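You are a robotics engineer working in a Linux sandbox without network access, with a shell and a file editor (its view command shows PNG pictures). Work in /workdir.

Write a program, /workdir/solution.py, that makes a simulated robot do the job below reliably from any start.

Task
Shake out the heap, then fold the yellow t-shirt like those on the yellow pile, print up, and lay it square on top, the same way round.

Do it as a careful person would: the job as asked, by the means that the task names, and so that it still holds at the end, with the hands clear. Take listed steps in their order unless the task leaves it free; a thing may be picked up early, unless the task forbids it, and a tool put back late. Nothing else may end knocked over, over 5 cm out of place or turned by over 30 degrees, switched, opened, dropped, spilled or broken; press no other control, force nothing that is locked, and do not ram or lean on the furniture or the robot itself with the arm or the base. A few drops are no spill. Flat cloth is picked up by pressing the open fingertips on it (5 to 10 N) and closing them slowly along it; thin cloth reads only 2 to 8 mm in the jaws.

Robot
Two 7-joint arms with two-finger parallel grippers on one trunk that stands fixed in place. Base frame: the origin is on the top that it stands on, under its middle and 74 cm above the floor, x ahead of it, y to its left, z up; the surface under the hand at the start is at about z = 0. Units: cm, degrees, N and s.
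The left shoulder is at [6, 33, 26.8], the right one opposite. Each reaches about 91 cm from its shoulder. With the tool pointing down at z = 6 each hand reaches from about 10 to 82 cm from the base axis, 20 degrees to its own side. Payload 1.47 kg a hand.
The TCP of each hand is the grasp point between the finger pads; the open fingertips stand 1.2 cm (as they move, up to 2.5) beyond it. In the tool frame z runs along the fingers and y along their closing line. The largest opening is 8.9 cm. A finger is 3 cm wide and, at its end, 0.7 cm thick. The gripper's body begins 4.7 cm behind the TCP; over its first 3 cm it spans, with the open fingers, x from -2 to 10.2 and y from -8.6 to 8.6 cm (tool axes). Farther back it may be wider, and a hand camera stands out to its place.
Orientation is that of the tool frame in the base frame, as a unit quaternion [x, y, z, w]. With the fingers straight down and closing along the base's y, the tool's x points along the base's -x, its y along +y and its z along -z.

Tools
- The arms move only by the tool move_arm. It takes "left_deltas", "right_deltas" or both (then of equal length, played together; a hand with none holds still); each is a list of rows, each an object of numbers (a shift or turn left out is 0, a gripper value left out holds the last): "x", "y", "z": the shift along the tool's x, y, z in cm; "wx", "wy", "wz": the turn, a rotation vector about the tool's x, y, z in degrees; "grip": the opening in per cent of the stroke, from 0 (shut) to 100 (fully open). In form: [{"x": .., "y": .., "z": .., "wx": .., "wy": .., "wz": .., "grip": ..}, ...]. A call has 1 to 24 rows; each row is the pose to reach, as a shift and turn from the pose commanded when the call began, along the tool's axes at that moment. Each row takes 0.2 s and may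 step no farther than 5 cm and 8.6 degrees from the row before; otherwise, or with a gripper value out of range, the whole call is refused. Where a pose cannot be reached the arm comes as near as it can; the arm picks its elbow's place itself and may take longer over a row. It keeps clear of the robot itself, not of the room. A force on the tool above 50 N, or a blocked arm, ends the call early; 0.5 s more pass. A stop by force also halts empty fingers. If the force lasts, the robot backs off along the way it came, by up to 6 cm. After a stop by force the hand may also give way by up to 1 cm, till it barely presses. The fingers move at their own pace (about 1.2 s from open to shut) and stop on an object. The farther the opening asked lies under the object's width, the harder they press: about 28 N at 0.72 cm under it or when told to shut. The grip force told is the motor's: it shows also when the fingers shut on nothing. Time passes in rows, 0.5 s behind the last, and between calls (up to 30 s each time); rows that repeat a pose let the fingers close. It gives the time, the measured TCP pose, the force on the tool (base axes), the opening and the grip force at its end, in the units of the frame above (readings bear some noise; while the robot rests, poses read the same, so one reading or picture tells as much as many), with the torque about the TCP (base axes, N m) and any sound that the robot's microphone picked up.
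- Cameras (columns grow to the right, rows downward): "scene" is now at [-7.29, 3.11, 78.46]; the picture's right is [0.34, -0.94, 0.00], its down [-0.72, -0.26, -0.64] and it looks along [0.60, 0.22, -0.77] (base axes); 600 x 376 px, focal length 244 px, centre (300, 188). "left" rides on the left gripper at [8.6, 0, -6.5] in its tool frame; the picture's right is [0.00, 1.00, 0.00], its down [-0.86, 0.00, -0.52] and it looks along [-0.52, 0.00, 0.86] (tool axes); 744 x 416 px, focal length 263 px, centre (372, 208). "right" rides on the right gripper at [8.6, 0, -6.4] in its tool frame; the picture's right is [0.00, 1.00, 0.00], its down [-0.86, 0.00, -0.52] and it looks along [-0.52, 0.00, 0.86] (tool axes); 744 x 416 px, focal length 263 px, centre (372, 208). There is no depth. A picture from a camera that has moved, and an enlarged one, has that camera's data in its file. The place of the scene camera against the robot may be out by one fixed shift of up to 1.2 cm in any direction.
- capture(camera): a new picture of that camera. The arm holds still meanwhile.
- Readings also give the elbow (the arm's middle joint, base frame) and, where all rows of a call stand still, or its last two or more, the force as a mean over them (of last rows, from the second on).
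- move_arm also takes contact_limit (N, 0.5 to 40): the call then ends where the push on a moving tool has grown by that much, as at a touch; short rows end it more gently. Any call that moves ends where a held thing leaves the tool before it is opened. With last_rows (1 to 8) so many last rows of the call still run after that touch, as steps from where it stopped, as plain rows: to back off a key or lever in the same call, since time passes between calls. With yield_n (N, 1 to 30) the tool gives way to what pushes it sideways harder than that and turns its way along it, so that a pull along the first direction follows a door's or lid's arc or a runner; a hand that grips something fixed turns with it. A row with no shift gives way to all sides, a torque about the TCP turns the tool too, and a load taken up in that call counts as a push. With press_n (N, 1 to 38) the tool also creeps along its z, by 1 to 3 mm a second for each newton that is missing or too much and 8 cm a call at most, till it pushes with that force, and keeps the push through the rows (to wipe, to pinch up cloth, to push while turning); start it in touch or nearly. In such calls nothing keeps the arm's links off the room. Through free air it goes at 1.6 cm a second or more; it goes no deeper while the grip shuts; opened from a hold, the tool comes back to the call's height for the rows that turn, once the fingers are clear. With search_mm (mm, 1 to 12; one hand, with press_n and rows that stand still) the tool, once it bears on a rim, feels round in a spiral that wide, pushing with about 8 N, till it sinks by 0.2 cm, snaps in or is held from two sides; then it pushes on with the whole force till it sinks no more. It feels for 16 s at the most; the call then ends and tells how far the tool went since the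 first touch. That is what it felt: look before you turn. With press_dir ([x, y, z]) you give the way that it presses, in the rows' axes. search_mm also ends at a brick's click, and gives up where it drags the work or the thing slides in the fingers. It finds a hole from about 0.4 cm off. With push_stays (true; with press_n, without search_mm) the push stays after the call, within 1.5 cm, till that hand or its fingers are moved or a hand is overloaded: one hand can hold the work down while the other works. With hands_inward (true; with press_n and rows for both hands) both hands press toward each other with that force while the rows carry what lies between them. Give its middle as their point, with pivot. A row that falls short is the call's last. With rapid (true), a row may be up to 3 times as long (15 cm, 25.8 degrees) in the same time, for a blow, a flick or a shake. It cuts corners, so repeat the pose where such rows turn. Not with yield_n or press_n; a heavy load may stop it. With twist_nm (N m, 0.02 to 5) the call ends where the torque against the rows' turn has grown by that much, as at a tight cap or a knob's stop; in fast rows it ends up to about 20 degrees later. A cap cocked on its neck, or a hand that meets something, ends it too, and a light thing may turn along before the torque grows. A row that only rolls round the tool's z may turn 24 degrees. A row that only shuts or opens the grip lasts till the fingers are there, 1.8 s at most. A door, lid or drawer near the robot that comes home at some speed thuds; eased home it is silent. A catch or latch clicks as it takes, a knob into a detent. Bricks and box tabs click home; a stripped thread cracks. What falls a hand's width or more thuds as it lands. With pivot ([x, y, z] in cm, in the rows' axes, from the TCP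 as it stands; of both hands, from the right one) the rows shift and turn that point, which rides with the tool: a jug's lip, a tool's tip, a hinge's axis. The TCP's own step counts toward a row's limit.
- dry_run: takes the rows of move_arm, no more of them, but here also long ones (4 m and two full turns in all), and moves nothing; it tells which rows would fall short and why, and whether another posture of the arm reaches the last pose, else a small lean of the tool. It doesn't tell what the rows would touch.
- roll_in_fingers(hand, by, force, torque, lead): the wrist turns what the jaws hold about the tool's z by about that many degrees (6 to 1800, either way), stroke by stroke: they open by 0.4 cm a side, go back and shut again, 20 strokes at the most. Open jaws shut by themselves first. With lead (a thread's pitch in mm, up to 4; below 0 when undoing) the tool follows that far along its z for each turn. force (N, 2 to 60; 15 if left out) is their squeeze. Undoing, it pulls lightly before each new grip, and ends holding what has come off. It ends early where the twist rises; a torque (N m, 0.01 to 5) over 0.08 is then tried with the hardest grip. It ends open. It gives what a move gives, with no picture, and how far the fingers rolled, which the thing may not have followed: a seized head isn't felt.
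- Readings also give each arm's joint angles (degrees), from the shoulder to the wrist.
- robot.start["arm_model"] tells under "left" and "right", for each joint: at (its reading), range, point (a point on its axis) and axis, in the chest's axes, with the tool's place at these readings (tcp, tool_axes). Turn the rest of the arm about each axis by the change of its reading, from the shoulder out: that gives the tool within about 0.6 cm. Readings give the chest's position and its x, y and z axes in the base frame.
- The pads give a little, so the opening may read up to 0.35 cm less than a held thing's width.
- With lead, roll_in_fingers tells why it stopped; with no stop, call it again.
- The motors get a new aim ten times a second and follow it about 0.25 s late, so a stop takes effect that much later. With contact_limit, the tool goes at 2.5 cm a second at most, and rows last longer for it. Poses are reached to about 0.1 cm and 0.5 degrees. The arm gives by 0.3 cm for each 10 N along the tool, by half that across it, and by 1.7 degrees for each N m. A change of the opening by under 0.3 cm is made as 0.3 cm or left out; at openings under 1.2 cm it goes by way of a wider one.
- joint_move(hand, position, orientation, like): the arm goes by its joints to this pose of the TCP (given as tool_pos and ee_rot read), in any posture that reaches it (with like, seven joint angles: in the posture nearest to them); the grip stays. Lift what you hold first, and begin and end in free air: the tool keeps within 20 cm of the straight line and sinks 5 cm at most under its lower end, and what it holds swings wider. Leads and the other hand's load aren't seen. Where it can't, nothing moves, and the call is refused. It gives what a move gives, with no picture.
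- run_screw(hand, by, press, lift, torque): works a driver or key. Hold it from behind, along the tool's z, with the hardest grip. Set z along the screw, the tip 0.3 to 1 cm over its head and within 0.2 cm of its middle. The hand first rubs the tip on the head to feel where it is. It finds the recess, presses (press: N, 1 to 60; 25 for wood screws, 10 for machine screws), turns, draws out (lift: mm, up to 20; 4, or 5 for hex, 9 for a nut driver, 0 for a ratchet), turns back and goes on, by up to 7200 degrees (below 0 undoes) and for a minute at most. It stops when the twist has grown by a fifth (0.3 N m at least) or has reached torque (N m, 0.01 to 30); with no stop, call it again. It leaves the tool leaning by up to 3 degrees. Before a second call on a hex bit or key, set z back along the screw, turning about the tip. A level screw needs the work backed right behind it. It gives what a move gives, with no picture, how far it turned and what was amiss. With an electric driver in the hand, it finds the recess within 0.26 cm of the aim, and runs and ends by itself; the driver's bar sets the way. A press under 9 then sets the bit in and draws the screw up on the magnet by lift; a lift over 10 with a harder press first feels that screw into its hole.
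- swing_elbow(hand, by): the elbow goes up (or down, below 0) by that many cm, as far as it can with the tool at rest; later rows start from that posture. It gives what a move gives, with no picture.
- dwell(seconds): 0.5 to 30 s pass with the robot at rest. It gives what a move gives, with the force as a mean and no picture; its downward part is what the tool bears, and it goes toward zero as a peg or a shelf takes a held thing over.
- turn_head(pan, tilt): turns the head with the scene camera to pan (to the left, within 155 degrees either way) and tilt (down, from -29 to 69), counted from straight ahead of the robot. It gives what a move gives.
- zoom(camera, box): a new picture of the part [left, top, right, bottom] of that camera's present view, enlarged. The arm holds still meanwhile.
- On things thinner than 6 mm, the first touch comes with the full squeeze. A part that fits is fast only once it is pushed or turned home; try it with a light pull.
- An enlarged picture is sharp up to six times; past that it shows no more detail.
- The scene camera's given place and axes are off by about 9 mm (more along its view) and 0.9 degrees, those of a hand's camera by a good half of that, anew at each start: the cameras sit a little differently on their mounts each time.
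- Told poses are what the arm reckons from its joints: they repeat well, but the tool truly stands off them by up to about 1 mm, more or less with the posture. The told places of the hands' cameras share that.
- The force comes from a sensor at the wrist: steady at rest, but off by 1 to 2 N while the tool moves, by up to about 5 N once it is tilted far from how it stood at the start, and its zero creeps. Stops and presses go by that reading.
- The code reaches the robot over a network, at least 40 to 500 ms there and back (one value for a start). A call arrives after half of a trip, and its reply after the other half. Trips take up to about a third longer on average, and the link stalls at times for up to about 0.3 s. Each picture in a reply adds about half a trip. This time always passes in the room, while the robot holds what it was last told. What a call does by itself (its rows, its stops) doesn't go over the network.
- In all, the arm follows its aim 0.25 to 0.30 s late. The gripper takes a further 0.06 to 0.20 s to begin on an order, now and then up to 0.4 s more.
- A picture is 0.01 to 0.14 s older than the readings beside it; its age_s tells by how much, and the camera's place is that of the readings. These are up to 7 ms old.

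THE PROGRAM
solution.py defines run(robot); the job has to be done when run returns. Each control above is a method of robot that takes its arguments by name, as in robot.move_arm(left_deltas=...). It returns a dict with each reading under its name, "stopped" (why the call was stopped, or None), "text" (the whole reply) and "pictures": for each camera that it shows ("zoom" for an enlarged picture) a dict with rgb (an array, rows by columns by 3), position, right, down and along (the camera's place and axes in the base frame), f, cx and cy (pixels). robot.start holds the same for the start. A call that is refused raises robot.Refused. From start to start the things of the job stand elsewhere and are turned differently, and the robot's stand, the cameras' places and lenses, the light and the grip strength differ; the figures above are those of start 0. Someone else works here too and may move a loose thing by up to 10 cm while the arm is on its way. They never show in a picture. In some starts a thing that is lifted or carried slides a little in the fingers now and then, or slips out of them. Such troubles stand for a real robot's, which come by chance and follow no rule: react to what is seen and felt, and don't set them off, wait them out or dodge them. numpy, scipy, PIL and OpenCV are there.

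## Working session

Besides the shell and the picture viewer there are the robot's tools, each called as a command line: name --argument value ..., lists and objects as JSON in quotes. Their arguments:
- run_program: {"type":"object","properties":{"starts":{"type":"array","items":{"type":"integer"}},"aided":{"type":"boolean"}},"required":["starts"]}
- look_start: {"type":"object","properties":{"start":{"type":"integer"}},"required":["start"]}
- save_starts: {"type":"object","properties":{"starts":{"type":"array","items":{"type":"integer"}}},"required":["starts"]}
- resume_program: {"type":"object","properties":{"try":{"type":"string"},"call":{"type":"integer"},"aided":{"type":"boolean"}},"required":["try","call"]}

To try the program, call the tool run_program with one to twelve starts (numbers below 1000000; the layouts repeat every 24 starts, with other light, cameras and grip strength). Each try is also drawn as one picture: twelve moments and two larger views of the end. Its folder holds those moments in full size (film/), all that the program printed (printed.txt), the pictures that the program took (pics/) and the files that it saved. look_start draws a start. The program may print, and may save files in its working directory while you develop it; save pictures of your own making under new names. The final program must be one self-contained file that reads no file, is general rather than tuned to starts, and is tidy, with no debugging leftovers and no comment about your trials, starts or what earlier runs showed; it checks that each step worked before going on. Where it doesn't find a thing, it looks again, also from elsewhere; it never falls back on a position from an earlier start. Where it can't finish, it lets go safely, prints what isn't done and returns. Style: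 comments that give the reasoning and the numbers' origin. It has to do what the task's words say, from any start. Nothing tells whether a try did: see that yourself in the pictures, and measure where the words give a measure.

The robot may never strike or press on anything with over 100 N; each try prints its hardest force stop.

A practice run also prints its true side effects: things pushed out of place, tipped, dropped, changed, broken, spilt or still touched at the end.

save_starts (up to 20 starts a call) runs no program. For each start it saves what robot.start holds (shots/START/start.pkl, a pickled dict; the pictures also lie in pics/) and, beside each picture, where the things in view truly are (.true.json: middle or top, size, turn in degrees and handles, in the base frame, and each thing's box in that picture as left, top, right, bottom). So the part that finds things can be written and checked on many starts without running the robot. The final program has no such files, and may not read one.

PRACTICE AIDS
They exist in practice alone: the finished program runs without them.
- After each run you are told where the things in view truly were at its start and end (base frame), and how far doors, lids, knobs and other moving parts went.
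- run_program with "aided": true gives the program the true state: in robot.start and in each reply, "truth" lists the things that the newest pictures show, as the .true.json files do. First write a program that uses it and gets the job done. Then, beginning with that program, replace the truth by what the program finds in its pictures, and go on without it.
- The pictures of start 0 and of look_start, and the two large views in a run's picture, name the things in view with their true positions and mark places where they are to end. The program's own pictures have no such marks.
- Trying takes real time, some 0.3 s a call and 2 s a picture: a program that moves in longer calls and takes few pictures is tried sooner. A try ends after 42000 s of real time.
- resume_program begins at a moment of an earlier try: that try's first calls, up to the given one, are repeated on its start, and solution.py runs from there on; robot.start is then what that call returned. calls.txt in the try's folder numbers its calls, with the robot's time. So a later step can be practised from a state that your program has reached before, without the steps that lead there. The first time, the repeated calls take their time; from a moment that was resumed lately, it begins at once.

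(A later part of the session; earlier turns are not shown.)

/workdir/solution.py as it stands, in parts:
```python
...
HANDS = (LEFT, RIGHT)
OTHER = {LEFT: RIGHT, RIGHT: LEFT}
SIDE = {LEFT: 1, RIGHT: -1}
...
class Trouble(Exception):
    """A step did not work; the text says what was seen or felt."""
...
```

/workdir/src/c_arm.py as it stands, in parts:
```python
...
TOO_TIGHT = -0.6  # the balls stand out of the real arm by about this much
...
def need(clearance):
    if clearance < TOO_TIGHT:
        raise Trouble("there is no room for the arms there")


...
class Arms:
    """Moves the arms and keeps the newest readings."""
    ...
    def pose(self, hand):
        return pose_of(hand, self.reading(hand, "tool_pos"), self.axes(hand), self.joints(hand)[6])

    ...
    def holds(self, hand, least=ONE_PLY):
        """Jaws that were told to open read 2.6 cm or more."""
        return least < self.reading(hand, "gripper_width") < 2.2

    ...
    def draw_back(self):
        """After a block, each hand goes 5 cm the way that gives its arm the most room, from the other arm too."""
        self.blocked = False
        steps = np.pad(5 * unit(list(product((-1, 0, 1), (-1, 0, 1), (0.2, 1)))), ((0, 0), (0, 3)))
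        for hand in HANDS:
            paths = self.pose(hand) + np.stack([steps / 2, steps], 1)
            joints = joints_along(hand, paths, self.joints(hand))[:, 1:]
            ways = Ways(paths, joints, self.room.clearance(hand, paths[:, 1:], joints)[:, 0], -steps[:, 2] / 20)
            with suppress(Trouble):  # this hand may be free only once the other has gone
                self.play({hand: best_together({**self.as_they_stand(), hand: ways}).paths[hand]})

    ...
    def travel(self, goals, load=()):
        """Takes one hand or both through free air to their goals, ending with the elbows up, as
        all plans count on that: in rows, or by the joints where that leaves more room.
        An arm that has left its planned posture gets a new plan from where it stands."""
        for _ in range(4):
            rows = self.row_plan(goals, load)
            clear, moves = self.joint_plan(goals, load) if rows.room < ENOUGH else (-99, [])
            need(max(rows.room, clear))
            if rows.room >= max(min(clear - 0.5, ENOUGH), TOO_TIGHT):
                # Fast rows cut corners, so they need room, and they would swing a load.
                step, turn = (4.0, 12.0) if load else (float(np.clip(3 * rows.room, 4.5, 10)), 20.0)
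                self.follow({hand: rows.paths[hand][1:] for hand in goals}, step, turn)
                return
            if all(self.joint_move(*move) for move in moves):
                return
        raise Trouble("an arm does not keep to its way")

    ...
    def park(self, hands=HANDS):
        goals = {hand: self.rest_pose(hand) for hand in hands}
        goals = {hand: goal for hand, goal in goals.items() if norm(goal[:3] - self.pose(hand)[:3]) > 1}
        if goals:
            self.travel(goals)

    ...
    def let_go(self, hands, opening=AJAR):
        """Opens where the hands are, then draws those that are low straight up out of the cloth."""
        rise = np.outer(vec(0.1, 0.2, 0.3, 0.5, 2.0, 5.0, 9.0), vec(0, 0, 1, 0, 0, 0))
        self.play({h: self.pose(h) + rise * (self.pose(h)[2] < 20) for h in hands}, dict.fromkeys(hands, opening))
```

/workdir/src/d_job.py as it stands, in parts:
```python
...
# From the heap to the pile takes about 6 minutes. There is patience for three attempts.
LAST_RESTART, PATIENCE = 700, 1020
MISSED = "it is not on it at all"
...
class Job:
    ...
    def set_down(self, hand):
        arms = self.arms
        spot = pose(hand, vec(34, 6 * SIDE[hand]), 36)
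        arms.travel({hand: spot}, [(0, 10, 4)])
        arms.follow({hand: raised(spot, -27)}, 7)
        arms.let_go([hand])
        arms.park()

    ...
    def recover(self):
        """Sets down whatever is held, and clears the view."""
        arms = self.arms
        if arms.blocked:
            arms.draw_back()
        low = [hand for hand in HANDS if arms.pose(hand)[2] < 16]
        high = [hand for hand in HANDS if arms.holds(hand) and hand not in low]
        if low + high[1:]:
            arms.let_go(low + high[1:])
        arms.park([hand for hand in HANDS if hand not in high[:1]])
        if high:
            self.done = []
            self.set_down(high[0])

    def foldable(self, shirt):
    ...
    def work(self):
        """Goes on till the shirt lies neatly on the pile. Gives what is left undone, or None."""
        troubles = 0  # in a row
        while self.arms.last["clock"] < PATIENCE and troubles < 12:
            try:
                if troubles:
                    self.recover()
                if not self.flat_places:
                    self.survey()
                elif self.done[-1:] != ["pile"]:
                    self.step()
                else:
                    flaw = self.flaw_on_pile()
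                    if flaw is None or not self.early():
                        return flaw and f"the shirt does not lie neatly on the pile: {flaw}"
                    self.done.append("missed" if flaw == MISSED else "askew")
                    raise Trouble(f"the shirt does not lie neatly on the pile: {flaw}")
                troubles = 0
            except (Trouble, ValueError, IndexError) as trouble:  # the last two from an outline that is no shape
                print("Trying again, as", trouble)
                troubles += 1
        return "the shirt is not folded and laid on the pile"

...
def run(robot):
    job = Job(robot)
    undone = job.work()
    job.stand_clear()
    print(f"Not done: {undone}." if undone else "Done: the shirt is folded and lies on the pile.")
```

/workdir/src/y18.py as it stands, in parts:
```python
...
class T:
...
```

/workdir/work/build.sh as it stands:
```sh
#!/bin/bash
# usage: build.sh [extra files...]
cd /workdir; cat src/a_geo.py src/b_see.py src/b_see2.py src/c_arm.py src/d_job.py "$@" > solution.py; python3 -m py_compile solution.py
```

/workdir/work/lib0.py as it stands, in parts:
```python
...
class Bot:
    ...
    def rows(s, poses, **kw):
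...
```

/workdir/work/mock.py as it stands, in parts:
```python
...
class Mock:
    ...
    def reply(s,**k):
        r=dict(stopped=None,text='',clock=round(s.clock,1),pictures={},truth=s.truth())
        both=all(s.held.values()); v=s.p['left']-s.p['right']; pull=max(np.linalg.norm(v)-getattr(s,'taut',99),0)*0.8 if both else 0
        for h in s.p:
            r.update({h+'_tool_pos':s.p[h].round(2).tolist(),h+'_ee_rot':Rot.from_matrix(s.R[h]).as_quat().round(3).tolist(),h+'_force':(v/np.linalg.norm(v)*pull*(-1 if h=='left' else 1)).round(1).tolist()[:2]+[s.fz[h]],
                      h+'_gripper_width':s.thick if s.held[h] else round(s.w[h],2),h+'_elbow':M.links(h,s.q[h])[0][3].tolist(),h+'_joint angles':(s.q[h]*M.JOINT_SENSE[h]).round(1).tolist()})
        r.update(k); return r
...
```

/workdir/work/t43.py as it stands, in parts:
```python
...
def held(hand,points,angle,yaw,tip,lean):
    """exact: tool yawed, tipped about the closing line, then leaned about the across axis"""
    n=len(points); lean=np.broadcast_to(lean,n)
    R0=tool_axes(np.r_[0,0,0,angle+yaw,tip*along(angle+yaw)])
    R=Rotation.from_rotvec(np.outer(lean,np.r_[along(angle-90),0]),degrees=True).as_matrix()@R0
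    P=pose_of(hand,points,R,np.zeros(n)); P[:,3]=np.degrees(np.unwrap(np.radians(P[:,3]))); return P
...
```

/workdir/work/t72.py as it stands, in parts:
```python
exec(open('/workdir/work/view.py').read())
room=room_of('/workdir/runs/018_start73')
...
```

```bash
cd /workdir; grep -n -A30 -- "--- 23" /tmp/m2.txt | cut -c1-330; sed -n 40,140p work/mock.py; cat src/y18.py
```

```text
165:--- 23
166-17 s: shaking out
167-103 s: sleeves
168-129 s: hem
169-DIAG left 0 31 [ 34. -34.  47. -75.  21. -40.] 2.5 [-45.  25. -32.  69.  25.  46.  -5.] {'wall': [2.5, 19.0], 'own': 53.3, 'other': 18.0, 'mast': 13.3, 'reach': 4.2, 'miss': 0.0, 'table': 20.8} up 2.5
170-DIAG right 6 31 [  6. -18.  39.  15.  10.   3.] -3.0 [114. -62.  -2. 133. -13. 110.  94.] {'wall': [-3.0, 5.0], 'own': 7.6, 'other': 37.8, 'mast': 9.9, 'reach': 26.5, 'miss': 0.0, 'table': 20.8} up -2.2
171-Trying again, as there is no room for the arms there
172-Trying again, as there is no room for the arms there
173-Trying again, as there is no room for the arms there
174-Trying again, as there is no room for the arms there
175-Trying again, as there is no room for the arms there
176-Trying again, as there is no room for the arms there
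177-Trying again, as there is no room for the arms there
178-Trying again, as there is no room for the arms there
179-Trying again, as there is no room for the arms there
180-Trying again, as there is no room for the arms there
181-Trying again, as there is no room for the arms there
182-Trying again, as there is no room for the arms there
183-The hands are not clear yet, as there is no room for the arms there
184-The hands are not clear yet, as there is no room for the arms there
185-The hands are not clear yet, as there is no room for the arms there
186-Not done: the shirt is not folded and laid on the pile.
187-   clock 148 cpu 37 swings 11 dev 12.2 worst (0.0, 'right shake_out-trai-take 38')
        was=dict(s.held); n=0; rel={}
        for h,rows in (('left',left_deltas),('right',right_deltas)):
            if not rows: continue
            if not 1<=len(rows)<=24 or (n and n!=len(rows)): raise Refused('rows')
            n=len(rows); p0,R0=s.p[h].copy(),s.R[h].copy()
            for r in rows:
                assert all(type(v) is float for v in r.values()),r
                p=p0+R0@[r.get(c,0) for c in 'xyz']; R=R0@Rot.from_rotvec([r.get('w'+c,0) for c in 'xyz'],degrees=True).as_matrix()
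                m=3 if rapid else 1; turn=np.degrees(Rot.from_matrix(s.R[h].T@R).magnitude())
                if np.linalg.norm(p-s.p[h])>5*m-0.1 or turn>8.6*m-0.1: raise Refused(f'step {np.linalg.norm(p-s.p[h])} {turn}')
                if np.linalg.norm((p-s.p[h])[:2])>1: s.vel[h]=(p-s.p[h])[:2]
                P0,P1=M.pose_of(h,s.p[h],s.R[h],s.q[h][6]),M.pose_of(h,p,R,s.q[h][6]); P1[3]=P0[3]+M.wrap(P1[3]-P0[3]); s.q[h]=M.joints_along(h,P0+np.array([[.33],[.67],[1]])*(P1-P0),s.q[h])[-1]
                s.worst=min(s.worst,(round(float(s.room.clearance(h,P1,s.q[h])),1),f'{h} {M.T.tag} {M.T.n+1}')); s.fz[h]=7 if press_n else 0
                s.p[h],s.R[h]=p,R
                assert p[2]+2.5*R[2,2]>-0.9,('too low',p)
                if 'grip' in r:
                    if not 0<=r['grip']<=100: raise Refused('grip')
                    s.w[h]=r['grip']*0.089
                    if r['grip']>10 and s.held[h]: s.held[h]=False; rel[h]=p
            if press_n: s.p[h][2]=min(s.p[h][2]-0.1,2.7+min(s.z,5.5)*(s.z>3)) if abs(s.R[h][2,1])<0.05 else s.p[h][2]-0.1; s.held[h]=s.w[h]<0.1; s.taut=np.linalg.norm(s.p['left']-s.p['right']); s.taut+=s.rng.uniform(0,5 if s.taut>33 else 1); s.lifted=False; s.thick=0.8 if s.stage>=6 and s.rng.random()<0.75 else 0.4
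            if s.held[h] and s.p[h][2]>40: s.lifted=True
        s.clock+=0.2*n+0.6+(1.2 if press_n else 0)
        one=[h for h in s.p if s.held[h]]
        if len(one)==1 and s.stage<2 and s.lifted and s.p[one[0]][2]<14:
            s.lifted=False; h=one[0]; s.set(s.p[h][:2].copy(),hd(-s.vel[h]),[(0,0),(8,20),(7,34),(s.rng.uniform(-5,5),s.rng.uniform(38,46)),(-8,30)],None)
        if len(rel)==2:
            tag=M.T.tag; o=(rel['left']+rel['right'])[:2]/2; a=hd(-s.vel['left']-s.vel['right'])+s.rng.normal(0,2); k=s.rng.choice([-1,1])
            TEE=np.r_[M.HALF_PATTERN,M.HALF_PATTERN[::-1]*(-1,1)]
            if tag.startswith(('shake_out','by_diag')):
                A,B=M.HEM_CORNER*(k,1),M.SLEEVE_TIP*(-k,1); f=M.Frame((A+B)/2,hd(B-A)+90); L=f.local(M.PATTERN.points); L[:,1]=abs(L[:,1]); L[:,0]*=s.rng.choice([-1,1])
                im=np.zeros((400,400),np.uint8); im[tuple(np.round(L*4+200).astype(int).T)]=1; im=cv2.morphologyEx(im,cv2.MORPH_CLOSE,np.ones((3,3),np.uint8))
                c=max(cv2.findContours(im,0,1)[0],key=len)[::3,0,::-1]; s.up=s.rng.random()<0.5
                s.set(o,a,(c-200)/4,L[np.argmin(np.linalg.norm(M.PATTERN.points-M.PRINT_MIDDLE,axis=1))] if s.up else None); s.stage=3
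            elif tag.startswith('by_sleeves'): s.set(o+31.5*al(a)+s.rng.normal(0,0.7,2),a+180,np.minimum(TEE,(99,33)),None); s.up=s.rng.random()<0.6
            elif tag.startswith('by_hem'): s.set(o-1.5*al(a)+s.rng.normal(0,0.7,2),a,TEE,(0,29) if s.up else None); s.stage=4; s.up=True
            elif tag.startswith('fold') and not press_n:
                s.stage+=1
                if s.stage==5: s.set(s.o,s.a,np.minimum(TEE,(7.5,99)),(0,29))
                if s.stage==6: s.set(s.o,s.a,np.clip(TEE,(-7.5,-99),(7.5,99)),(0,29))
                if s.stage==7: s.set(s.o,s.a,[(8.8,18.5),(8.8,42),(-8.8,42),(-8.8,18.5)],(0,27),z=1.5)
        if len(rel)==1 and s.stage>=6 and M.T.tag.startswith('carry'):
            p=list(rel.values())[0][:2]
            if np.linalg.norm(p-s.pile[:2])<18: s.home=(s.o,s.a); s.set(np.array(s.pile[:2],float),s.pile[2],[(9.3,11.3),(-9.3,11.3),(-9.3,-11.3),(9.3,-11.3)],(0 if s.rng.random()<0.8 else 3,-3.5),z=7.6)
            elif s.z>3: s.set(*s.home,[(8.8,18.5),(8.8,42),(-8.8,42),(-8.8,18.5)],(0,27),z=1.5)
        if len(rel)==1 and M.T.tag.startswith('set_down'): s.set(list(rel.values())[0][:2],0,[(11,0),(6,6),(4,11),(-5,8),(-10,6),(-9,-5),(0,-11),(7,-7)],None); s.stage=0
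        return s.reply()
    def turn_head(s,pan,tilt):
        if abs(pan)>155 or not -29<=tilt<=69: raise Refused('head')
        s.pan,s.tilt=pan,tilt; s.clock+=1.3; return s.reply()
    def dry_run(s,**k): return {}
    def dwell(s,seconds): s.clock+=seconds; return s.reply()
    def swing_elbow(s,hand,by):
        P=M.pose_of(hand,s.p[hand],s.R[hand],s.q[hand][6]); q=s.q[hand]
        for _ in range(150):
            c=M.approach(hand,q+2*np.r_[np.eye(7)[[0,2]],-np.eye(7)[[0,2]]],np.tile(P,(4,1)),3); c=c[((c>M.JOINT_RANGE[0]+3)&(c<M.JOINT_RANGE[1]-3)).all(1)]
            if not len(c): break
            z=M.links(hand,c)[0][:,3,2]
            if z.max()<M.links(hand,q)[0][3,2]+1e-3: break
            q=c[z.argmax()]
        s.q[hand]=q; s.clock+=1.5; s.swings+=1; return s.reply()
    def joint_move(s,hand,position,orientation,like):
        q=np.array(like)*M.JOINT_SENSE[hand]; Q=s.q[hand]+np.linspace(0,1,9)[:,None]*(q-s.q[hand]); pl,fr=M.links(hand,Q); tcp=pl[:,6]+M.HAND_LENGTH*fr[:,6,:,2]
        s.worst=min(s.worst,(round(float((s.room.gaps(M.balls_of(hand,Q))-M.RADII).min()),1),f'{hand} jm {M.T.n+1}')); s.maxstep=max(s.maxstep,round(float(np.linalg.norm(tcp-np.linspace(tcp[0],tcp[-1],9),axis=1).max()),1))
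        assert np.linalg.norm(tcp[-1]-position)<1.5,(tcp[-1],position); s.clock+=0.8+abs(q-s.q[hand]).max()/60; s.q[hand]=q; s.p[hand]=np.array(position); s.R[hand]=Rot.from_quat(orientation).as_matrix(); s.swings+=1; return s.reply()
    def cam(s,c):
        if c=='scene':
            a=np.r_[al(s.pan)*np.cos(np.radians(s.tilt)),-np.sin(np.radians(s.tilt))]; r=np.r_[al(s.pan-90),0]
            return dict(position=np.r_[-7.7*al(s.pan),78],right=r,down=np.cross(a,r),along=a,f=s.f,cx=300,cy=188),(600,376)
        R=s.R[c]; return dict(position=s.p[c]+R@[8.6,0,-6.5],right=R@[0,1,0],down=R@[-.857,0,-.515],along=R@[-.515,0,.857],f=263,cx=372,cy=208),(744,416)
    def draw(s,p,size):
        im=np.full((size[1],size[0],3),(125,125,118),np.uint8); u,v=np.meshgrid(np.arange(size[0])+.5,np.arange(size[1])+.5); uv=np.dstack([u,v]); im[s.room.inside(M.unproject(p,uv,0))<0]=(140,125,105); o=np.array(s.pile[:2],float); a=s.pile[2]
        for P,z,col in [(circ(s.pink,8),1,(150,70,90)),(W(o,a,[(9,11),(-9,11),(-9,-11),(9,-11)]),4.1,(170,125,30)),(circ(W(o,a,(0,-3.5)),2.5),4.1,(50,85,55)),(s.poly,s.z,(170,125,30))]+([] if s.green is None else [(circ(s.green,2.5),s.z,(50,85,55))]):
            D=M.resample(P,0.5); D=np.c_[D,np.full(len(D),z)]; ok=(D-p['position'])@p['along']>3
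            if ok.sum()>3: cv2.fillPoly(im,[np.round((M.project(p,D[ok]).clip(-5000,5000)-.5)*16).astype(np.int32)],col,shift=4)
        return dict(p,rgb=im)
    def capture(s,camera): s.clock+=0.15; return s.reply(pictures={camera:s.draw(*s.cam(camera))})
    def zoom(s,camera,box):
        p,size=s.cam(camera); assert all(type(b) is int for b in box); k=min(size[0]/(box[2]-box[0]),size[1]/(box[3]-box[1])); c=np.array([box[0]+box[2],box[1]+box[3]])/2
        p.update(f=p['f']*k,cx=(p['cx']-c[0])*k+size[0]/2,cy=(p['cy']-c[1])*k+size[1]/2); return s.reply(pictures={'zoom':s.draw(p,size)})
if __name__=='__main__':
    import importlib.util
    for start in map(int,sys.argv[1:]):
        d=f'/tmp/mock/{start}'; shutil.rmtree(d,ignore_errors=True); os.makedirs(d); os.chdir(d)
        spec=importlib.util.spec_from_file_location('sol','/workdir/solution.py'); M=importlib.util.module_from_spec(spec); spec.loader.exec_module(M)
        t=time.time(); m=Mock(start); print('---',start); M.run(m)
        print('   clock',round(m.clock),'cpu',round(time.time()-t),'swings',m.swings,'dev',m.maxstep,'worst',m.worst)


# ================================================================ passive log (not part of the final program)
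import pickle, time, traceback, sys
HEAPS = [(51.2,29.5),(43.6,-3.6),(51.6,27.2),(43.6,5.2),(48.1,-4.7),(45.8,15.9),(46.5,0.1),(47.3,28.1),(47.4,11.3),(48.8,0.5),(46.3,-3.6),(52.1,34.9),
         (44.3,8.7),(37.4,29.2),(47.9,12.3),(43.1,-6.6),(38.4,22.8),(41.3,20.7),(47.0,16.0),(45.9,18.8),(39.7,24.8),(44.4,-4.0),(47.5,19.0),(37.8,2.5)]  # for the mock only
CAP_HOURS = 5.4
class T:
    n = 0; k = 0; t0 = time.time(); tag = ''; needs = []
def log(*a):
    with open('log.txt', 'a') as f: print(*[np.round(x, 1).tolist() if isinstance(x, (np.ndarray, float, np.floating)) else x for x in a], file=f)
_call = Arms.call
def call(self, control, **a):
    try: r = _call(self, control, **a)
    except Exception as e:
        log('REFUSED', control, repr(e)[:300]); raise
    T.n += 1; L = self.last
    if control in ('capture', 'zoom'):
        name = a['camera'] if control == 'capture' else 'zoom'
        p = dict(r['pictures'][name]); T.k += 1
        p['jpg'] = cv2.imencode('.jpg', p.pop('rgb')[..., ::-1], [1, 96, cv2.IMWRITE_JPEG_SAMPLING_FACTOR, cv2.IMWRITE_JPEG_SAMPLING_FACTOR_444])[1].tobytes()
        p.update(truth={}, call=T.n, reading={k: v for k, v in L.items() if k not in ('pictures', 'text', 'truth', 'arm_model')})
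        pickle.dump(p, open(f'p{T.k:03d}_{T.tag}_{name}.pkl', 'wb'))
        log(f'[{T.n}] pic {T.k} {name}')
    else:
        out = [f"[{T.n} t={L['clock']} r={time.time()-T.t0:.0f}] {control[:4]}", {k: (np.round(v).astype(int).tolist() if k == 'like' else v) for k, v in a.items() if 'deltas' not in k and k not in ('position', 'orientation', 'hand')} or '']
        for h in HANDS:
            if h + '_deltas' in a or a.get('hand') == h:
                p = self.pose(h); e = links(h, elbow_up(h, p))[0][3]
                out += [h[0].upper(), len(a.get(h + '_deltas', [])), p, 'w', str(L[h + '_gripper_width']), 'F', L[h + '_force'], 'el', int(norm(self.reading(h, 'elbow') - e)), 'c', float(self.room.clearance(h, p, self.joints(h))), 'j', np.round(self.reading(h, 'joint angles')).astype(int)]
        log(*out, 'STOPPED ' + str(r['stopped']) if r.get('stopped') else '')
    return r
Arms.call = call
def traced(cls, name, show=None):
    f = getattr(cls, name)
    def g(self, *a, **k):
        old, T.tag = T.tag, (name if name not in ('look', 'take', 'look_down', 'measure_packet', 'trail', 'spread', 'hover', 'best_carry', 'joint_plan') else T.tag + '-' + name[:4]); log('>>', name)
        try: r = f(self, *a, **k)
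        except Trouble as e:
            log('<< TROUBLE', name, e); raise
        except Exception:
            log('<< ERROR', name, traceback.format_exc()); raise
        finally: T.tag = old
        if show: log('<<', name, *show(self, r))
        return r
    setattr(cls, name, g)
_need, _realign, _foldable, _step, _ripple = need, realign, Job.foldable, Job.step, Patch.ripple
def need(c):
    if c < 2: log('   need', float(c))
    T.needs.append(round(float(c), 1)); _need(c)
def realign(patch, picture, point, near):
    r = _realign(patch, picture, point, near); log('   realign', point, r[0], round(float(r[1]), 3)); return r
def foldable(self, s):
    r = _foldable(self, s)
    log('   FACE', s.origin, float(s.angle), 'mis', str(round(s.misfit, 2)), 'open', s.open_sides, 'neck', s.neck, 'straight', s.straight, 'smooth', s.smooth, r, self.done)
    return r
def ripple(self, front):
    r = _ripple(self, front); log('   ripple', str(round(float(r), 3))); return r
class OutOfTime(Exception): pass
def step(self):
    if time.time() - T.t0 > 3600 * (CAP_HOURS + 0.6 * ('side' in self.done and 'pile' not in self.done)): raise OutOfTime
    return _step(self)
Job.foldable, Job.step, Patch.ripple = foldable, step, ripple
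for n in ('look', 'take', 'shake_out', 'trail', 'spread', 'fold_side', 'fold_across', 'carry', 'smooth', 'stack', 'recover', 'look_down', 'by_hem', 'by_sleeves', 'by_diagonal', 'fetch', 'set_down'): traced(Job, n)
traced(Job, 'survey', lambda j, r: ['\nroom', j.room.angle, j.room.low, j.room.high, '\nplaces', [(round(float(w), 1), int(f.angle), f.world((0, 21)).round().tolist()) for w, f in j.flat_places]])
traced(Job, 'measure_pile', lambda j, r: [j.pile.origin, float(j.pile.angle)])
traced(Job, 'flaw_on_pile', lambda j, r: [r])
traced(Job, 'best_carry', lambda j, r: [r[LEFT][[0, -1]], r[RIGHT][[0, -1]]])
traced(Job, 'measure_packet', lambda j, p: [p.origin, float(p.angle), p.width, p.length, str(round(p.fill, 3)), 'print', p.local(p.front.origin)])
traced(Arms, 'joint_plan', lambda j, r: [float(r[0]), len(r[1])])
_run = run
def run(robot):
    try: _run(robot)
    except OutOfTime: print('Not done: the practice run was cut short.')
    log('NEEDS', sorted(T.needs)[:6])
```

```bash
cd /workdir; grep -n ">> by_hem" /tmp/mock/23/log.txt; tail -n +$(grep -n ">> by_hem" /tmp/mock/23/log.txt | head -1 | cut -d: -f1) /tmp/mock/23/log.txt | head -70 | cut -c1-330; tail -30 solution.py | cut -c1-250; grep '^room' /tmp/mock/23/log.txt
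```

```text
142:>> by_hem
>> by_hem
>> best_carry
   need 0.5
<< best_carry [[26.6, 18.8, 2.6, -1.5, 0.0, 0.0], [51.0, 12.7, 3.4, -74.9, 0.0, 0.0]] [[11.4, -5.8, 2.6, 88.5, 0.3, 10.0], [22.5, 20.4, 3.4, 15.1, 9.7, 2.6]]
>> take
>> joint_plan
<< joint_plan 1.9 2
[91 t=131.2 r=18] move {'rapid': True} L 7 [26.6, 18.8, 12.0, -1.5, 0.0, -0.0] w 4.0 F [-0.0, -0.0, 0] el 7 c 3.4 j [13, -40, 24, 168, 20, 51, 18] R 7 [11.4, -5.8, 12.0, 88.5, 0.2, 10.0] w 4.0 F [0.0, 0.0, 0] el 9 c 2.5 j [53, -42, 31, 170, 34, 42, -34] 
[92] pic 26 left
   realign [26.6, 18.8] [0.0, 0.0] 1.0
[93] pic 27 right
   realign [11.4, -5.8] [0.0, 0.0] 1.0
[94 t=132.9 r=18] move  L 4 [26.6, 18.8, 3.3, -1.5, 0.0, -0.0] w 2.67 F [-0.0, -0.0, 0] el 4 c 1.8 j [11, -18, 30, 172, 22, 25, 19] R 4 [11.4, -5.8, 3.3, 88.5, 0.3, 10.1] w 2.67 F [0.0, 0.0, 0] el 4 c 0.9 j [55, -15, 35, 173, 44, 12, -41] 
[95 t=135.3 r=18] move {'press_n': 7} L 3 [26.6, 18.8, 2.7, -1.5, 0.0, -0.0] w 2.67 F [-0.0, -0.0, 7] el 4 c 1.8 j [11, -18, 30, 172, 22, 25, 19] R 3 [11.4, -5.8, 2.7, 88.5, 0.3, 10.1] w 2.67 F [0.0, 0.0, 7] el 4 c 0.9 j [55, -15, 35, 173, 44, 12, -41] 
[96 t=138.3 r=18] move {'press_n': 7} L 6 [26.6, 18.8, 2.6, -1.5, 0.0, -0.0] w 0.4 F [-0.0, -0.0, 7] el 3 c 1.8 j [11, -16, 30, 173, 21, 22, 19] R 6 [11.4, -5.8, 2.6, 88.5, 0.3, 10.1] w 0.4 F [0.0, 0.0, 7] el 3 c 1.0 j [55, -12, 35, 173, 45, 9, -42] 
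>> spread
[97 t=140.5 r=18] move {'rapid': True} L 8 [45.4, -7.1, 56.8, -74.9, 21.0, -21.4] w 0.4 F [-0.0, 0.0, 0] el 0 c 3.6 j [20, 5, 28, 66, -4, 80, -28] R 8 [17.4, 0.4, 56.8, 15.1, 9.7, 2.6] w 0.4 F [0.0, -0.0, 0] el 7 c 4.4 j [9, -20, 46, 71, 8, 115, 43] 
[98 t=141.3 r=18] move  L 1 [46.1, -7.3, 56.8, -74.9, 21.1, -21.4] w 0.4 F [-0.5, 0.1, 0] el 1 c 3.2 j [20, 7, 28, 64, -4, 80, -28] R 1 [16.7, 0.6, 56.8, 15.2, 9.6, 2.7] w 0.4 F [0.5, -0.1, 0] el 7 c 3.9 j [9, -20, 46, 71, 9, 115, 43] 
[99 t=142.1 r=18] move  L 1 [46.8, -7.5, 56.8, -74.9, 21.1, -21.3] w 0.4 F [-1.7, 0.4, 0] el 1 c 2.7 j [21, 9, 28, 62, -6, 81, -27] R 1 [16.0, 0.8, 56.8, 15.1, 9.6, 2.5] w 0.4 F [1.7, -0.4, 0] el 7 c 3.3 j [9, -20, 47, 71, 9, 115, 44] 
[100 t=143.7 r=18] move {'rapid': True} L 5 [34.5, -34.2, 46.8, -74.8, 20.8, -40.0] w 0.4 F [-1.3, 0.4, 0] el 3 c 2.4 j [45, 25, 32, 69, -25, 46, 5] R 5 [4.1, -26.1, 46.8, 15.1, 8.1, -16.1] w 0.4 F [1.3, -0.4, 0] el 30 c 7.9 j [31, -65, 20, 113, 0, 135, 24] 
[101 t=145.2 r=18] swin {'by': 5.833674497357016} R 0 [4.1, -26.1, 46.8, 15.1, 8.1, -16.1] w 0.4 F [1.3, -0.4, 0] el 0 c 1.1 j [112, -50, 0, 112, -2, 136, 96] 
   need -2.5
<< TROUBLE spread there is no room for the arms there
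<< TROUBLE by_hem there is no room for the arms there
>> recover
[102 t=147.2 r=18] move  R 7 [4.1, -26.1, 46.8, 15.1, 8.1, -16.1] w 4.0 F [0.0, -0.0, 0] el 0 c 1.1 j [112, -50, 0, 112, -2, 136, 96] 
>> joint_plan
<< joint_plan -5.9 4
   need -5.9
<< TROUBLE recover there is no room for the arms there
>> recover
>> joint_plan
<< joint_plan -5.9 4
   need -5.9
<< TROUBLE recover there is no room for the arms there
>> recover
>> joint_plan
<< joint_plan -5.9 4
   need -5.9
<< TROUBLE recover there is no room for the arms there
>> recover
>> joint_plan
<< joint_plan -5.9 4
   need -5.9
<< TROUBLE recover there is no room for the arms there
>> recover
>> joint_plan
<< joint_plan -5.9 4
   need -5.9
<< TROUBLE recover there is no room for the arms there
>> recover
>> joint_plan
<< joint_plan -5.9 4
   need -5.9
<< TROUBLE recover there is no room for the arms there
>> recover
>> joint_plan
<< joint_plan -5.9 4
   need -5.9
<< TROUBLE recover there is no room for the arms there
>> recover
>> joint_plan
<< joint_plan -5.9 4
   need -5.9
<< TROUBLE recover there is no room for the arms there
>> recover
>> joint_plan
<< joint_plan -5.9 4
   need -5.9
<< TROUBLE recover there is no room for the arms there
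    if time.time() - T.t0 > 3600 * (CAP_HOURS + 0.6 * ('side' in self.done and 'pile' not in self.done)): raise OutOfTime
    return _step(self)
Job.foldable, Job.step, Patch.ripple = foldable, step, ripple
for n in ('look', 'take', 'shake_out', 'trail', 'spread', 'fold_side', 'fold_across', 'carry', 'smooth', 'stack', 'recover', 'look_down', 'by_hem', 'by_sleeves', 'by_diagonal', 'fetch', 'set_down'): traced(Job, n)
traced(Job, 'survey', lambda j, r: ['\nroom', j.room.angle, j.room.low, j.room.high, '\nplaces', [(round(float(w), 1), int(f.angle), f.world((0, 21)).round().tolist()) for w, f in j.flat_places]])
traced(Job, 'measure_pile', lambda j, r: [j.pile.origin, float(j.pile.angle)])
traced(Job, 'flaw_on_pile', lambda j, r: [r])
traced(Job, 'best_carry', lambda j, r: [r[LEFT][[0, -1]], r[RIGHT][[0, -1]]])
traced(Job, 'measure_packet', lambda j, p: [p.origin, float(p.angle), p.width, p.length, str(round(p.fill, 3)), 'print', p.local(p.front.origin)])
traced(Arms, 'joint_plan', lambda j, r: [float(r[0]), len(r[1])])
_run = run
def run(robot):
    try: _run(robot)
    except OutOfTime: print('Not done: the practice run was cut short.')
    log('NEEDS', sorted(T.needs)[:6])


_follow = Arms.follow
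def follow(self, paths, step=4.5, turn=None, grips=None, exact=2.0):
    try: return _follow(self, paths, step, turn, grips, exact)
    except Trouble as e:
        if 'no room' in str(e):
            for hand, track in self.paced(paths, step, turn).items():
                path = subdivide(np.vstack([self.pose(hand), track]), 2); j = joints_along(hand, path[None], self.joints(hand))[0]
                c = self.room.clearance(hand, path, j); i = c.argmin(); b = balls_of(hand, j[i]); pl, fr = links(hand, j[i])
                w = self.room.gaps(b) - RADII
                parts = dict(wall=(w.min(), int(w.argmin())), own=(np.where(LINK == 6, post_gap(b, SHOULDER[hand], 6, 33), 99) - RADII).min(), other=(post_gap(b, SHOULDER[OTHER[hand]], 8, 36) - RADII).min(), mast=(post_gap(b, vec(0, 0), 2.5, 90) - RA
                print('DIAG', hand, i, len(path), path[i].round(), c[i].round(1), j[i].round(), {k: np.round(v, 1).tolist() for k, v in parts.items()}, 'up', self.room.clearance_at(hand, path[i]).round(1))
        raise
Arms.follow = follow
room -44.0 [-26.0, -69.0] [54.0, 51.0] 
```

```bash
cd /workdir; python3 - <<'E'
def sub(f,a,b):
    s=open(f).read(); assert s.count(a)==1,(f,a); open(f,'w').write(s.replace(a,b))
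sub('src/d_job.py','''        high = [hand for hand in HANDS if arms.holds(hand) and hand not in low]
        if low + high[1:]:
            arms.let_go(low + high[1:])
        arms.park([hand for hand in HANDS if hand not in high[:1]])
        if high:
            self.done = []
            self.set_down(high[0])
''','''        # Of two hands that hold the shirt, the one that reaches farther across lets go.
        high = sorted((hand for hand in HANDS if arms.holds(hand) and hand not in low),
                      key=lambda hand: -SIDE[hand] * arms.pose(hand)[1])
        if low + high[1:]:
            arms.let_go(low + high[1:])
        if high:
            self.done = []
            with suppress(Trouble):  # the hand with the shirt may be in its way
                arms.park([OTHER[high[0]]])
            self.set_down(high[0])
        arms.park()
''')
sub('src/c_arm.py','''            need(max(rows.room, clear))
''','''            self.blocked |= max(rows.room, clear) < TOO_TIGHT
            need(max(rows.room, clear))
''')
sub('src/c_arm.py','''"""After a block, each hand goes''','''"""When hemmed in, each hand goes''')
E
grep -n -A3 "def draw_back" src/c_arm.py; tail -12 solution.py > /tmp/diag.py; head -3 /tmp/diag.py; work/build.sh src/y18.py; export OMP_NUM_THREADS=1
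cat > /tmp/slip.py <<'E'
# random slips and refusals while cloth is carried, to try the recovery from many poses
import sys,os,shutil,time,importlib.util,numpy as np
sys.path.insert(0,'/workdir/work'); import mock
for start in map(int,sys.argv[1:]):
    d=f'/tmp/mock/s{start}'; shutil.rmtree(d,ignore_errors=True); os.makedirs(d); os.chdir(d)
    spec=importlib.util.spec_from_file_location('sol','/workdir/solution.py'); M=importlib.util.module_from_spec(spec); spec.loader.exec_module(M); mock.M=M
    m=mock.Mock(start,seed=100); rng=np.random.default_rng(start); left=[2]; f=M.Arms.follow
    def follow(self,paths,*a,**k):
        f(self,paths,*a,**k)
        if all(m.held.values()) and m.p['left'][2]>25 and M.T.tag.startswith(('by_hem','by_sl')) and left[0] and rng.random()<0.3:
            left[0]-=1; h=rng.choice(['left','right','none'])
            if h!='none': m.held[h]=False; m.w[h]=0; self.last=m.reply()
            raise M.Trouble(f'SLIP {h} {m.p["left"].round()} {m.p["right"].round()}')
    M.Arms.follow=follow
    print('---',start); M.run(m); print('   clock',round(m.clock),m.worst,flush=True)
E
(timeout 200 python3 work/mock.py 23 > /tmp/a.txt 2>&1; timeout 140 python3 /tmp/slip.py 23 1 > /tmp/c.txt 2>&1) & timeout 230 python3 /tmp/slip.py 6 14 15 > /tmp/b.txt 2>&1; wait; cat /tmp/a.txt /tmp/b.txt /tmp/c.txt | cut -c1-160
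```

```text
281:    def draw_back(self):
282-        """When hemmed in, each hand goes 5 cm the way that gives its arm the most room, from the other arm too."""
283-        self.blocked = False
284-        steps = np.pad(5 * unit(list(product((-1, 0, 1), (-1, 0, 1), (0.2, 1)))), ((0, 0), (0, 3)))
def follow(self, paths, step=4.5, turn=None, grips=None, exact=2.0):
    try: return _follow(self, paths, step, turn, grips, exact)
    except Trouble as e:
--- 23
17 s: shaking out
103 s: sleeves
129 s: hem
Trying again, as there is no room for the arms there
158 s: shaking out
251 s: sleeves
283 s: hem
304 s: hem
326 s: side
345 s: side
370 s: across
388 s: carry
410 s: pile
Done: the shirt is folded and lies on the pile.
   clock 448 cpu 36 swings 40 dev 14.4 worst (0.0, 'right shake_out-trai-take 38')
--- 6
17 s: shaking out
83 s: sleeves
104 s: hem
126 s: side
143 s: side
168 s: across
191 s: carry
211 s: pile
Trying again, as the shirt does not lie neatly on the pile: its collar is out of place
283 s: shaking out
349 s: sleeves
Trying again, as SLIP right [42. 19. 49.] [ 19. -21.  49.]
368 s: shaking out
454 s: sleeves
Trying again, as SLIP left [42. 19. 49.] [ 18. -22.  49.]
476 s: shaking out
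563 s: sleeves
585 s: hem
606 s: hem
627 s: side
653 s: side
679 s: across
697 s: carry
719 s: pile
Done: the shirt is folded and lies on the pile.
   clock 757 (-0.0, 'right shake_out-trai-take 38')
--- 14
18 s: shaking out
79 s: sleeves
104 s: hem
127 s: side
146 s: side
172 s: across
203 s: carry
Trying again, as the pinch has not taken all of the packet's layers
222 s: carry
240 s: pile
Trying again, as the shirt does not lie neatly on the pile: its collar is out of place
313 s: shaking out
381 s: sleeves
404 s: hem
Trying again, as SLIP left [24.  9. 57.] [49. -5. 57.]
424 s: shaking out
510 s: sleeves
Trying again, as SLIP right [26. 30. 39.] [  1. -13.  39.]
539 s: shaking out
621 s: sleeves
643 s: hem
665 s: hem
687 s: side
705 s: side
732 s: across
753 s: carry
774 s: pile
Done: the shirt is folded and lies on the pile.
   clock 818 (-0.4, 'right by_sleeves-spre 73')
--- 15
16 s: shaking out
84 s: sleeves
110 s: hem
Trying again, as SLIP right [33. 18. 57.] [ 33. -10.  57.]
132 s: shaking out
224 s: sleeves
Trying again, as SLIP right [33. 24. 49.] [ 21. -19.  49.]
245 s: shaking out
312 s: sleeves
334 s: hem
356 s: side
373 s: side
400 s: across
424 s: carry
Trying again, as the pinch has not taken all of the packet's layers
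442 s: carry
460 s: pile
Done: the shirt is folded and lies on the pile.
   clock 501 (0.4, 'right by_hem-take 80')
--- 23
17 s: shaking out
111 s: sleeves
Trying again, as SLIP right [42. 38. 39.] [65. -2. 39.]
134 s: shaking out
227 s: sleeves
Trying again, as SLIP left [24. 28. 49.] [ 49. -15.  49.]
248 s: shaking out
336 s: sleeves
358 s: hem
378 s: side
395 s: side
419 s: across
456 s: carry
Trying again, as the pinch has not taken all of the packet's layers
475 s: carry
492 s: pile
Done: the shirt is folded and lies on the pile.
   clock 529 (-0.3, 'right shake_out-take 62')
--- 1
17 s: shaking out
88 s: sleeves
Trying again, as SLIP none [43. 20. 49.] [ 18. -23.  49.]
110 s: shaking out
178 s: sleeves
205 s: hem
Trying again, as SLIP none [23.  9. 57.] [48. -5. 57.]
226 s: shaking out
316 s: sleeves
344 s: hem
366 s: side
382 s: side
408 s: across
429 s: carry
447 s: pile
Done: the shirt is folded and lies on the pile.
   clock 487 (0.5, 'right by_hem-take 241')
```

```bash
cd /workdir; python3 - <<'E'
def sub(f,a,b):
    s=open(f).read(); assert s.count(a)==1,(f,a); open(f,'w').write(s.replace(a,b))
sub('src/d_job.py','LAST_RESTART, PATIENCE = 700, 1020','LAST_RESTART, PATIENCE = 770, 1100')
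sub('src/d_job.py','''        while self.arms.last["clock"] < PATIENCE and troubles < 12:''','''        while troubles < 12 and (self.arms.last["clock"] < PATIENCE or self.done[-1:] == ["pile"]):''')
E
work/build.sh src/y18.py; export OMP_NUM_THREADS=1
timeout 150 python3 work/mock.py 2 7 > /tmp/a.txt 2>&1 & timeout 150 python3 work/mock.py 10 13 21 > /tmp/b.txt 2>&1; wait; cat /tmp/a.txt /tmp/b.txt | cut -c1-100 | tr '\n' '|' | sed 's/---/\n/g'; echo
work/build.sh; mkdir -p old/r019; cp src/*.py solution.py old/r019/; wc solution.py; grep -n -i -E "open\(|pickle|truth|DIAG|log\(" solution.py; awk 'length>125' solution.py | wc -l; python3 -c "import solution; print(solution.run)"; md5sum solution.py
```

```text
 2|10 s: shaking out|74 s: sleeves|101 s: hem|122 s: side|140 s: side|165 s: across|182 s: carry|Trying again, as the pinch has not taken all of the packet's layers|199 s: carry|216 s: pile|Done: the shirt is folded and lies on the pile.|   clock 255 cpu 28 swings 12 dev 8.1 worst (0.8, 'right carry 149')|
 7|10 s: shaking out|98 s: sleeves|127 s: hem|149 s: side|167 s: side|190 s: across|210 s: carry|Trying again, as the pinch has not taken all of the packet's layers|227 s: carry|242 s: pile|Trying again, as the shirt does not lie neatly on the pile: its collar is out of place|311 s: shaking out|376 s: sleeves|401 s: hem|431 s: side|449 s: side|472 s: across|493 s: carry|512 s: pile|Done: the shirt is folded and lies on the pile.|   clock 552 cpu 54 swings 40 dev 13.0 worst (-0.2, 'right by_hem-take 93')|
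 10|22 s: shaking out|88 s: sleeves|113 s: hem|137 s: side|155 s: side|183 s: across|202 s: carry|221 s: pile|Done: the shirt is folded and lies on the pile.|   clock 276 cpu 31 swings 48 dev 9.6 worst (0.3, 'right fold_across 131')|
 13|10 s: shaking out|82 s: sleeves|116 s: hem|138 s: hem|168 s: side|195 s: side|216 s: across|234 s: carry|258 s: pile|Done: the shirt is folded and lies on the pile.|   clock 296 cpu 32 swings 34 dev 13.7 worst (0.1, 'right by_hem-spre 91')|
 21|16 s: shaking out|82 s: sleeves|111 s: hem|142 s: hem|164 s: side|181 s: side|209 s: across|232 s: carry|Trying again, as the pinch has not taken all of the packet's layers|248 s: carry|265 s: pile|Done: the shirt is folded and lies on the pile.|   clock 305 cpu 37 swings 42 dev 11.5 worst (-0.2, 'left by_hem-take 88')|
  1922  12894 102308 solution.py
321:    return np.moveaxis(np.log(cv2.GaussianBlur(picture["rgb"].astype(np.float32), (0, 0), blur) + 4), -1, 0)
371:    mask = (2 * green - red - blue > 0.3) & (red - green > -0.6) & (green > np.log(22))
379:    tint = sample(picture, np.where(green > np.log(18), red + blue - 2 * green, 0), grid, 0)
1672:    def by_diagonal(self, patch, corners):
1694:            if known and all(corner is not None for corner in corners) and done[-1] != "diagonal":
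1695:                self.begin("diagonal")
1696:                self.by_diagonal(patch, corners)
0
<function run at 0x7fbeeb9fccc0>
ee6619f12021e73c85b9a4268f72d240  solution.py
```

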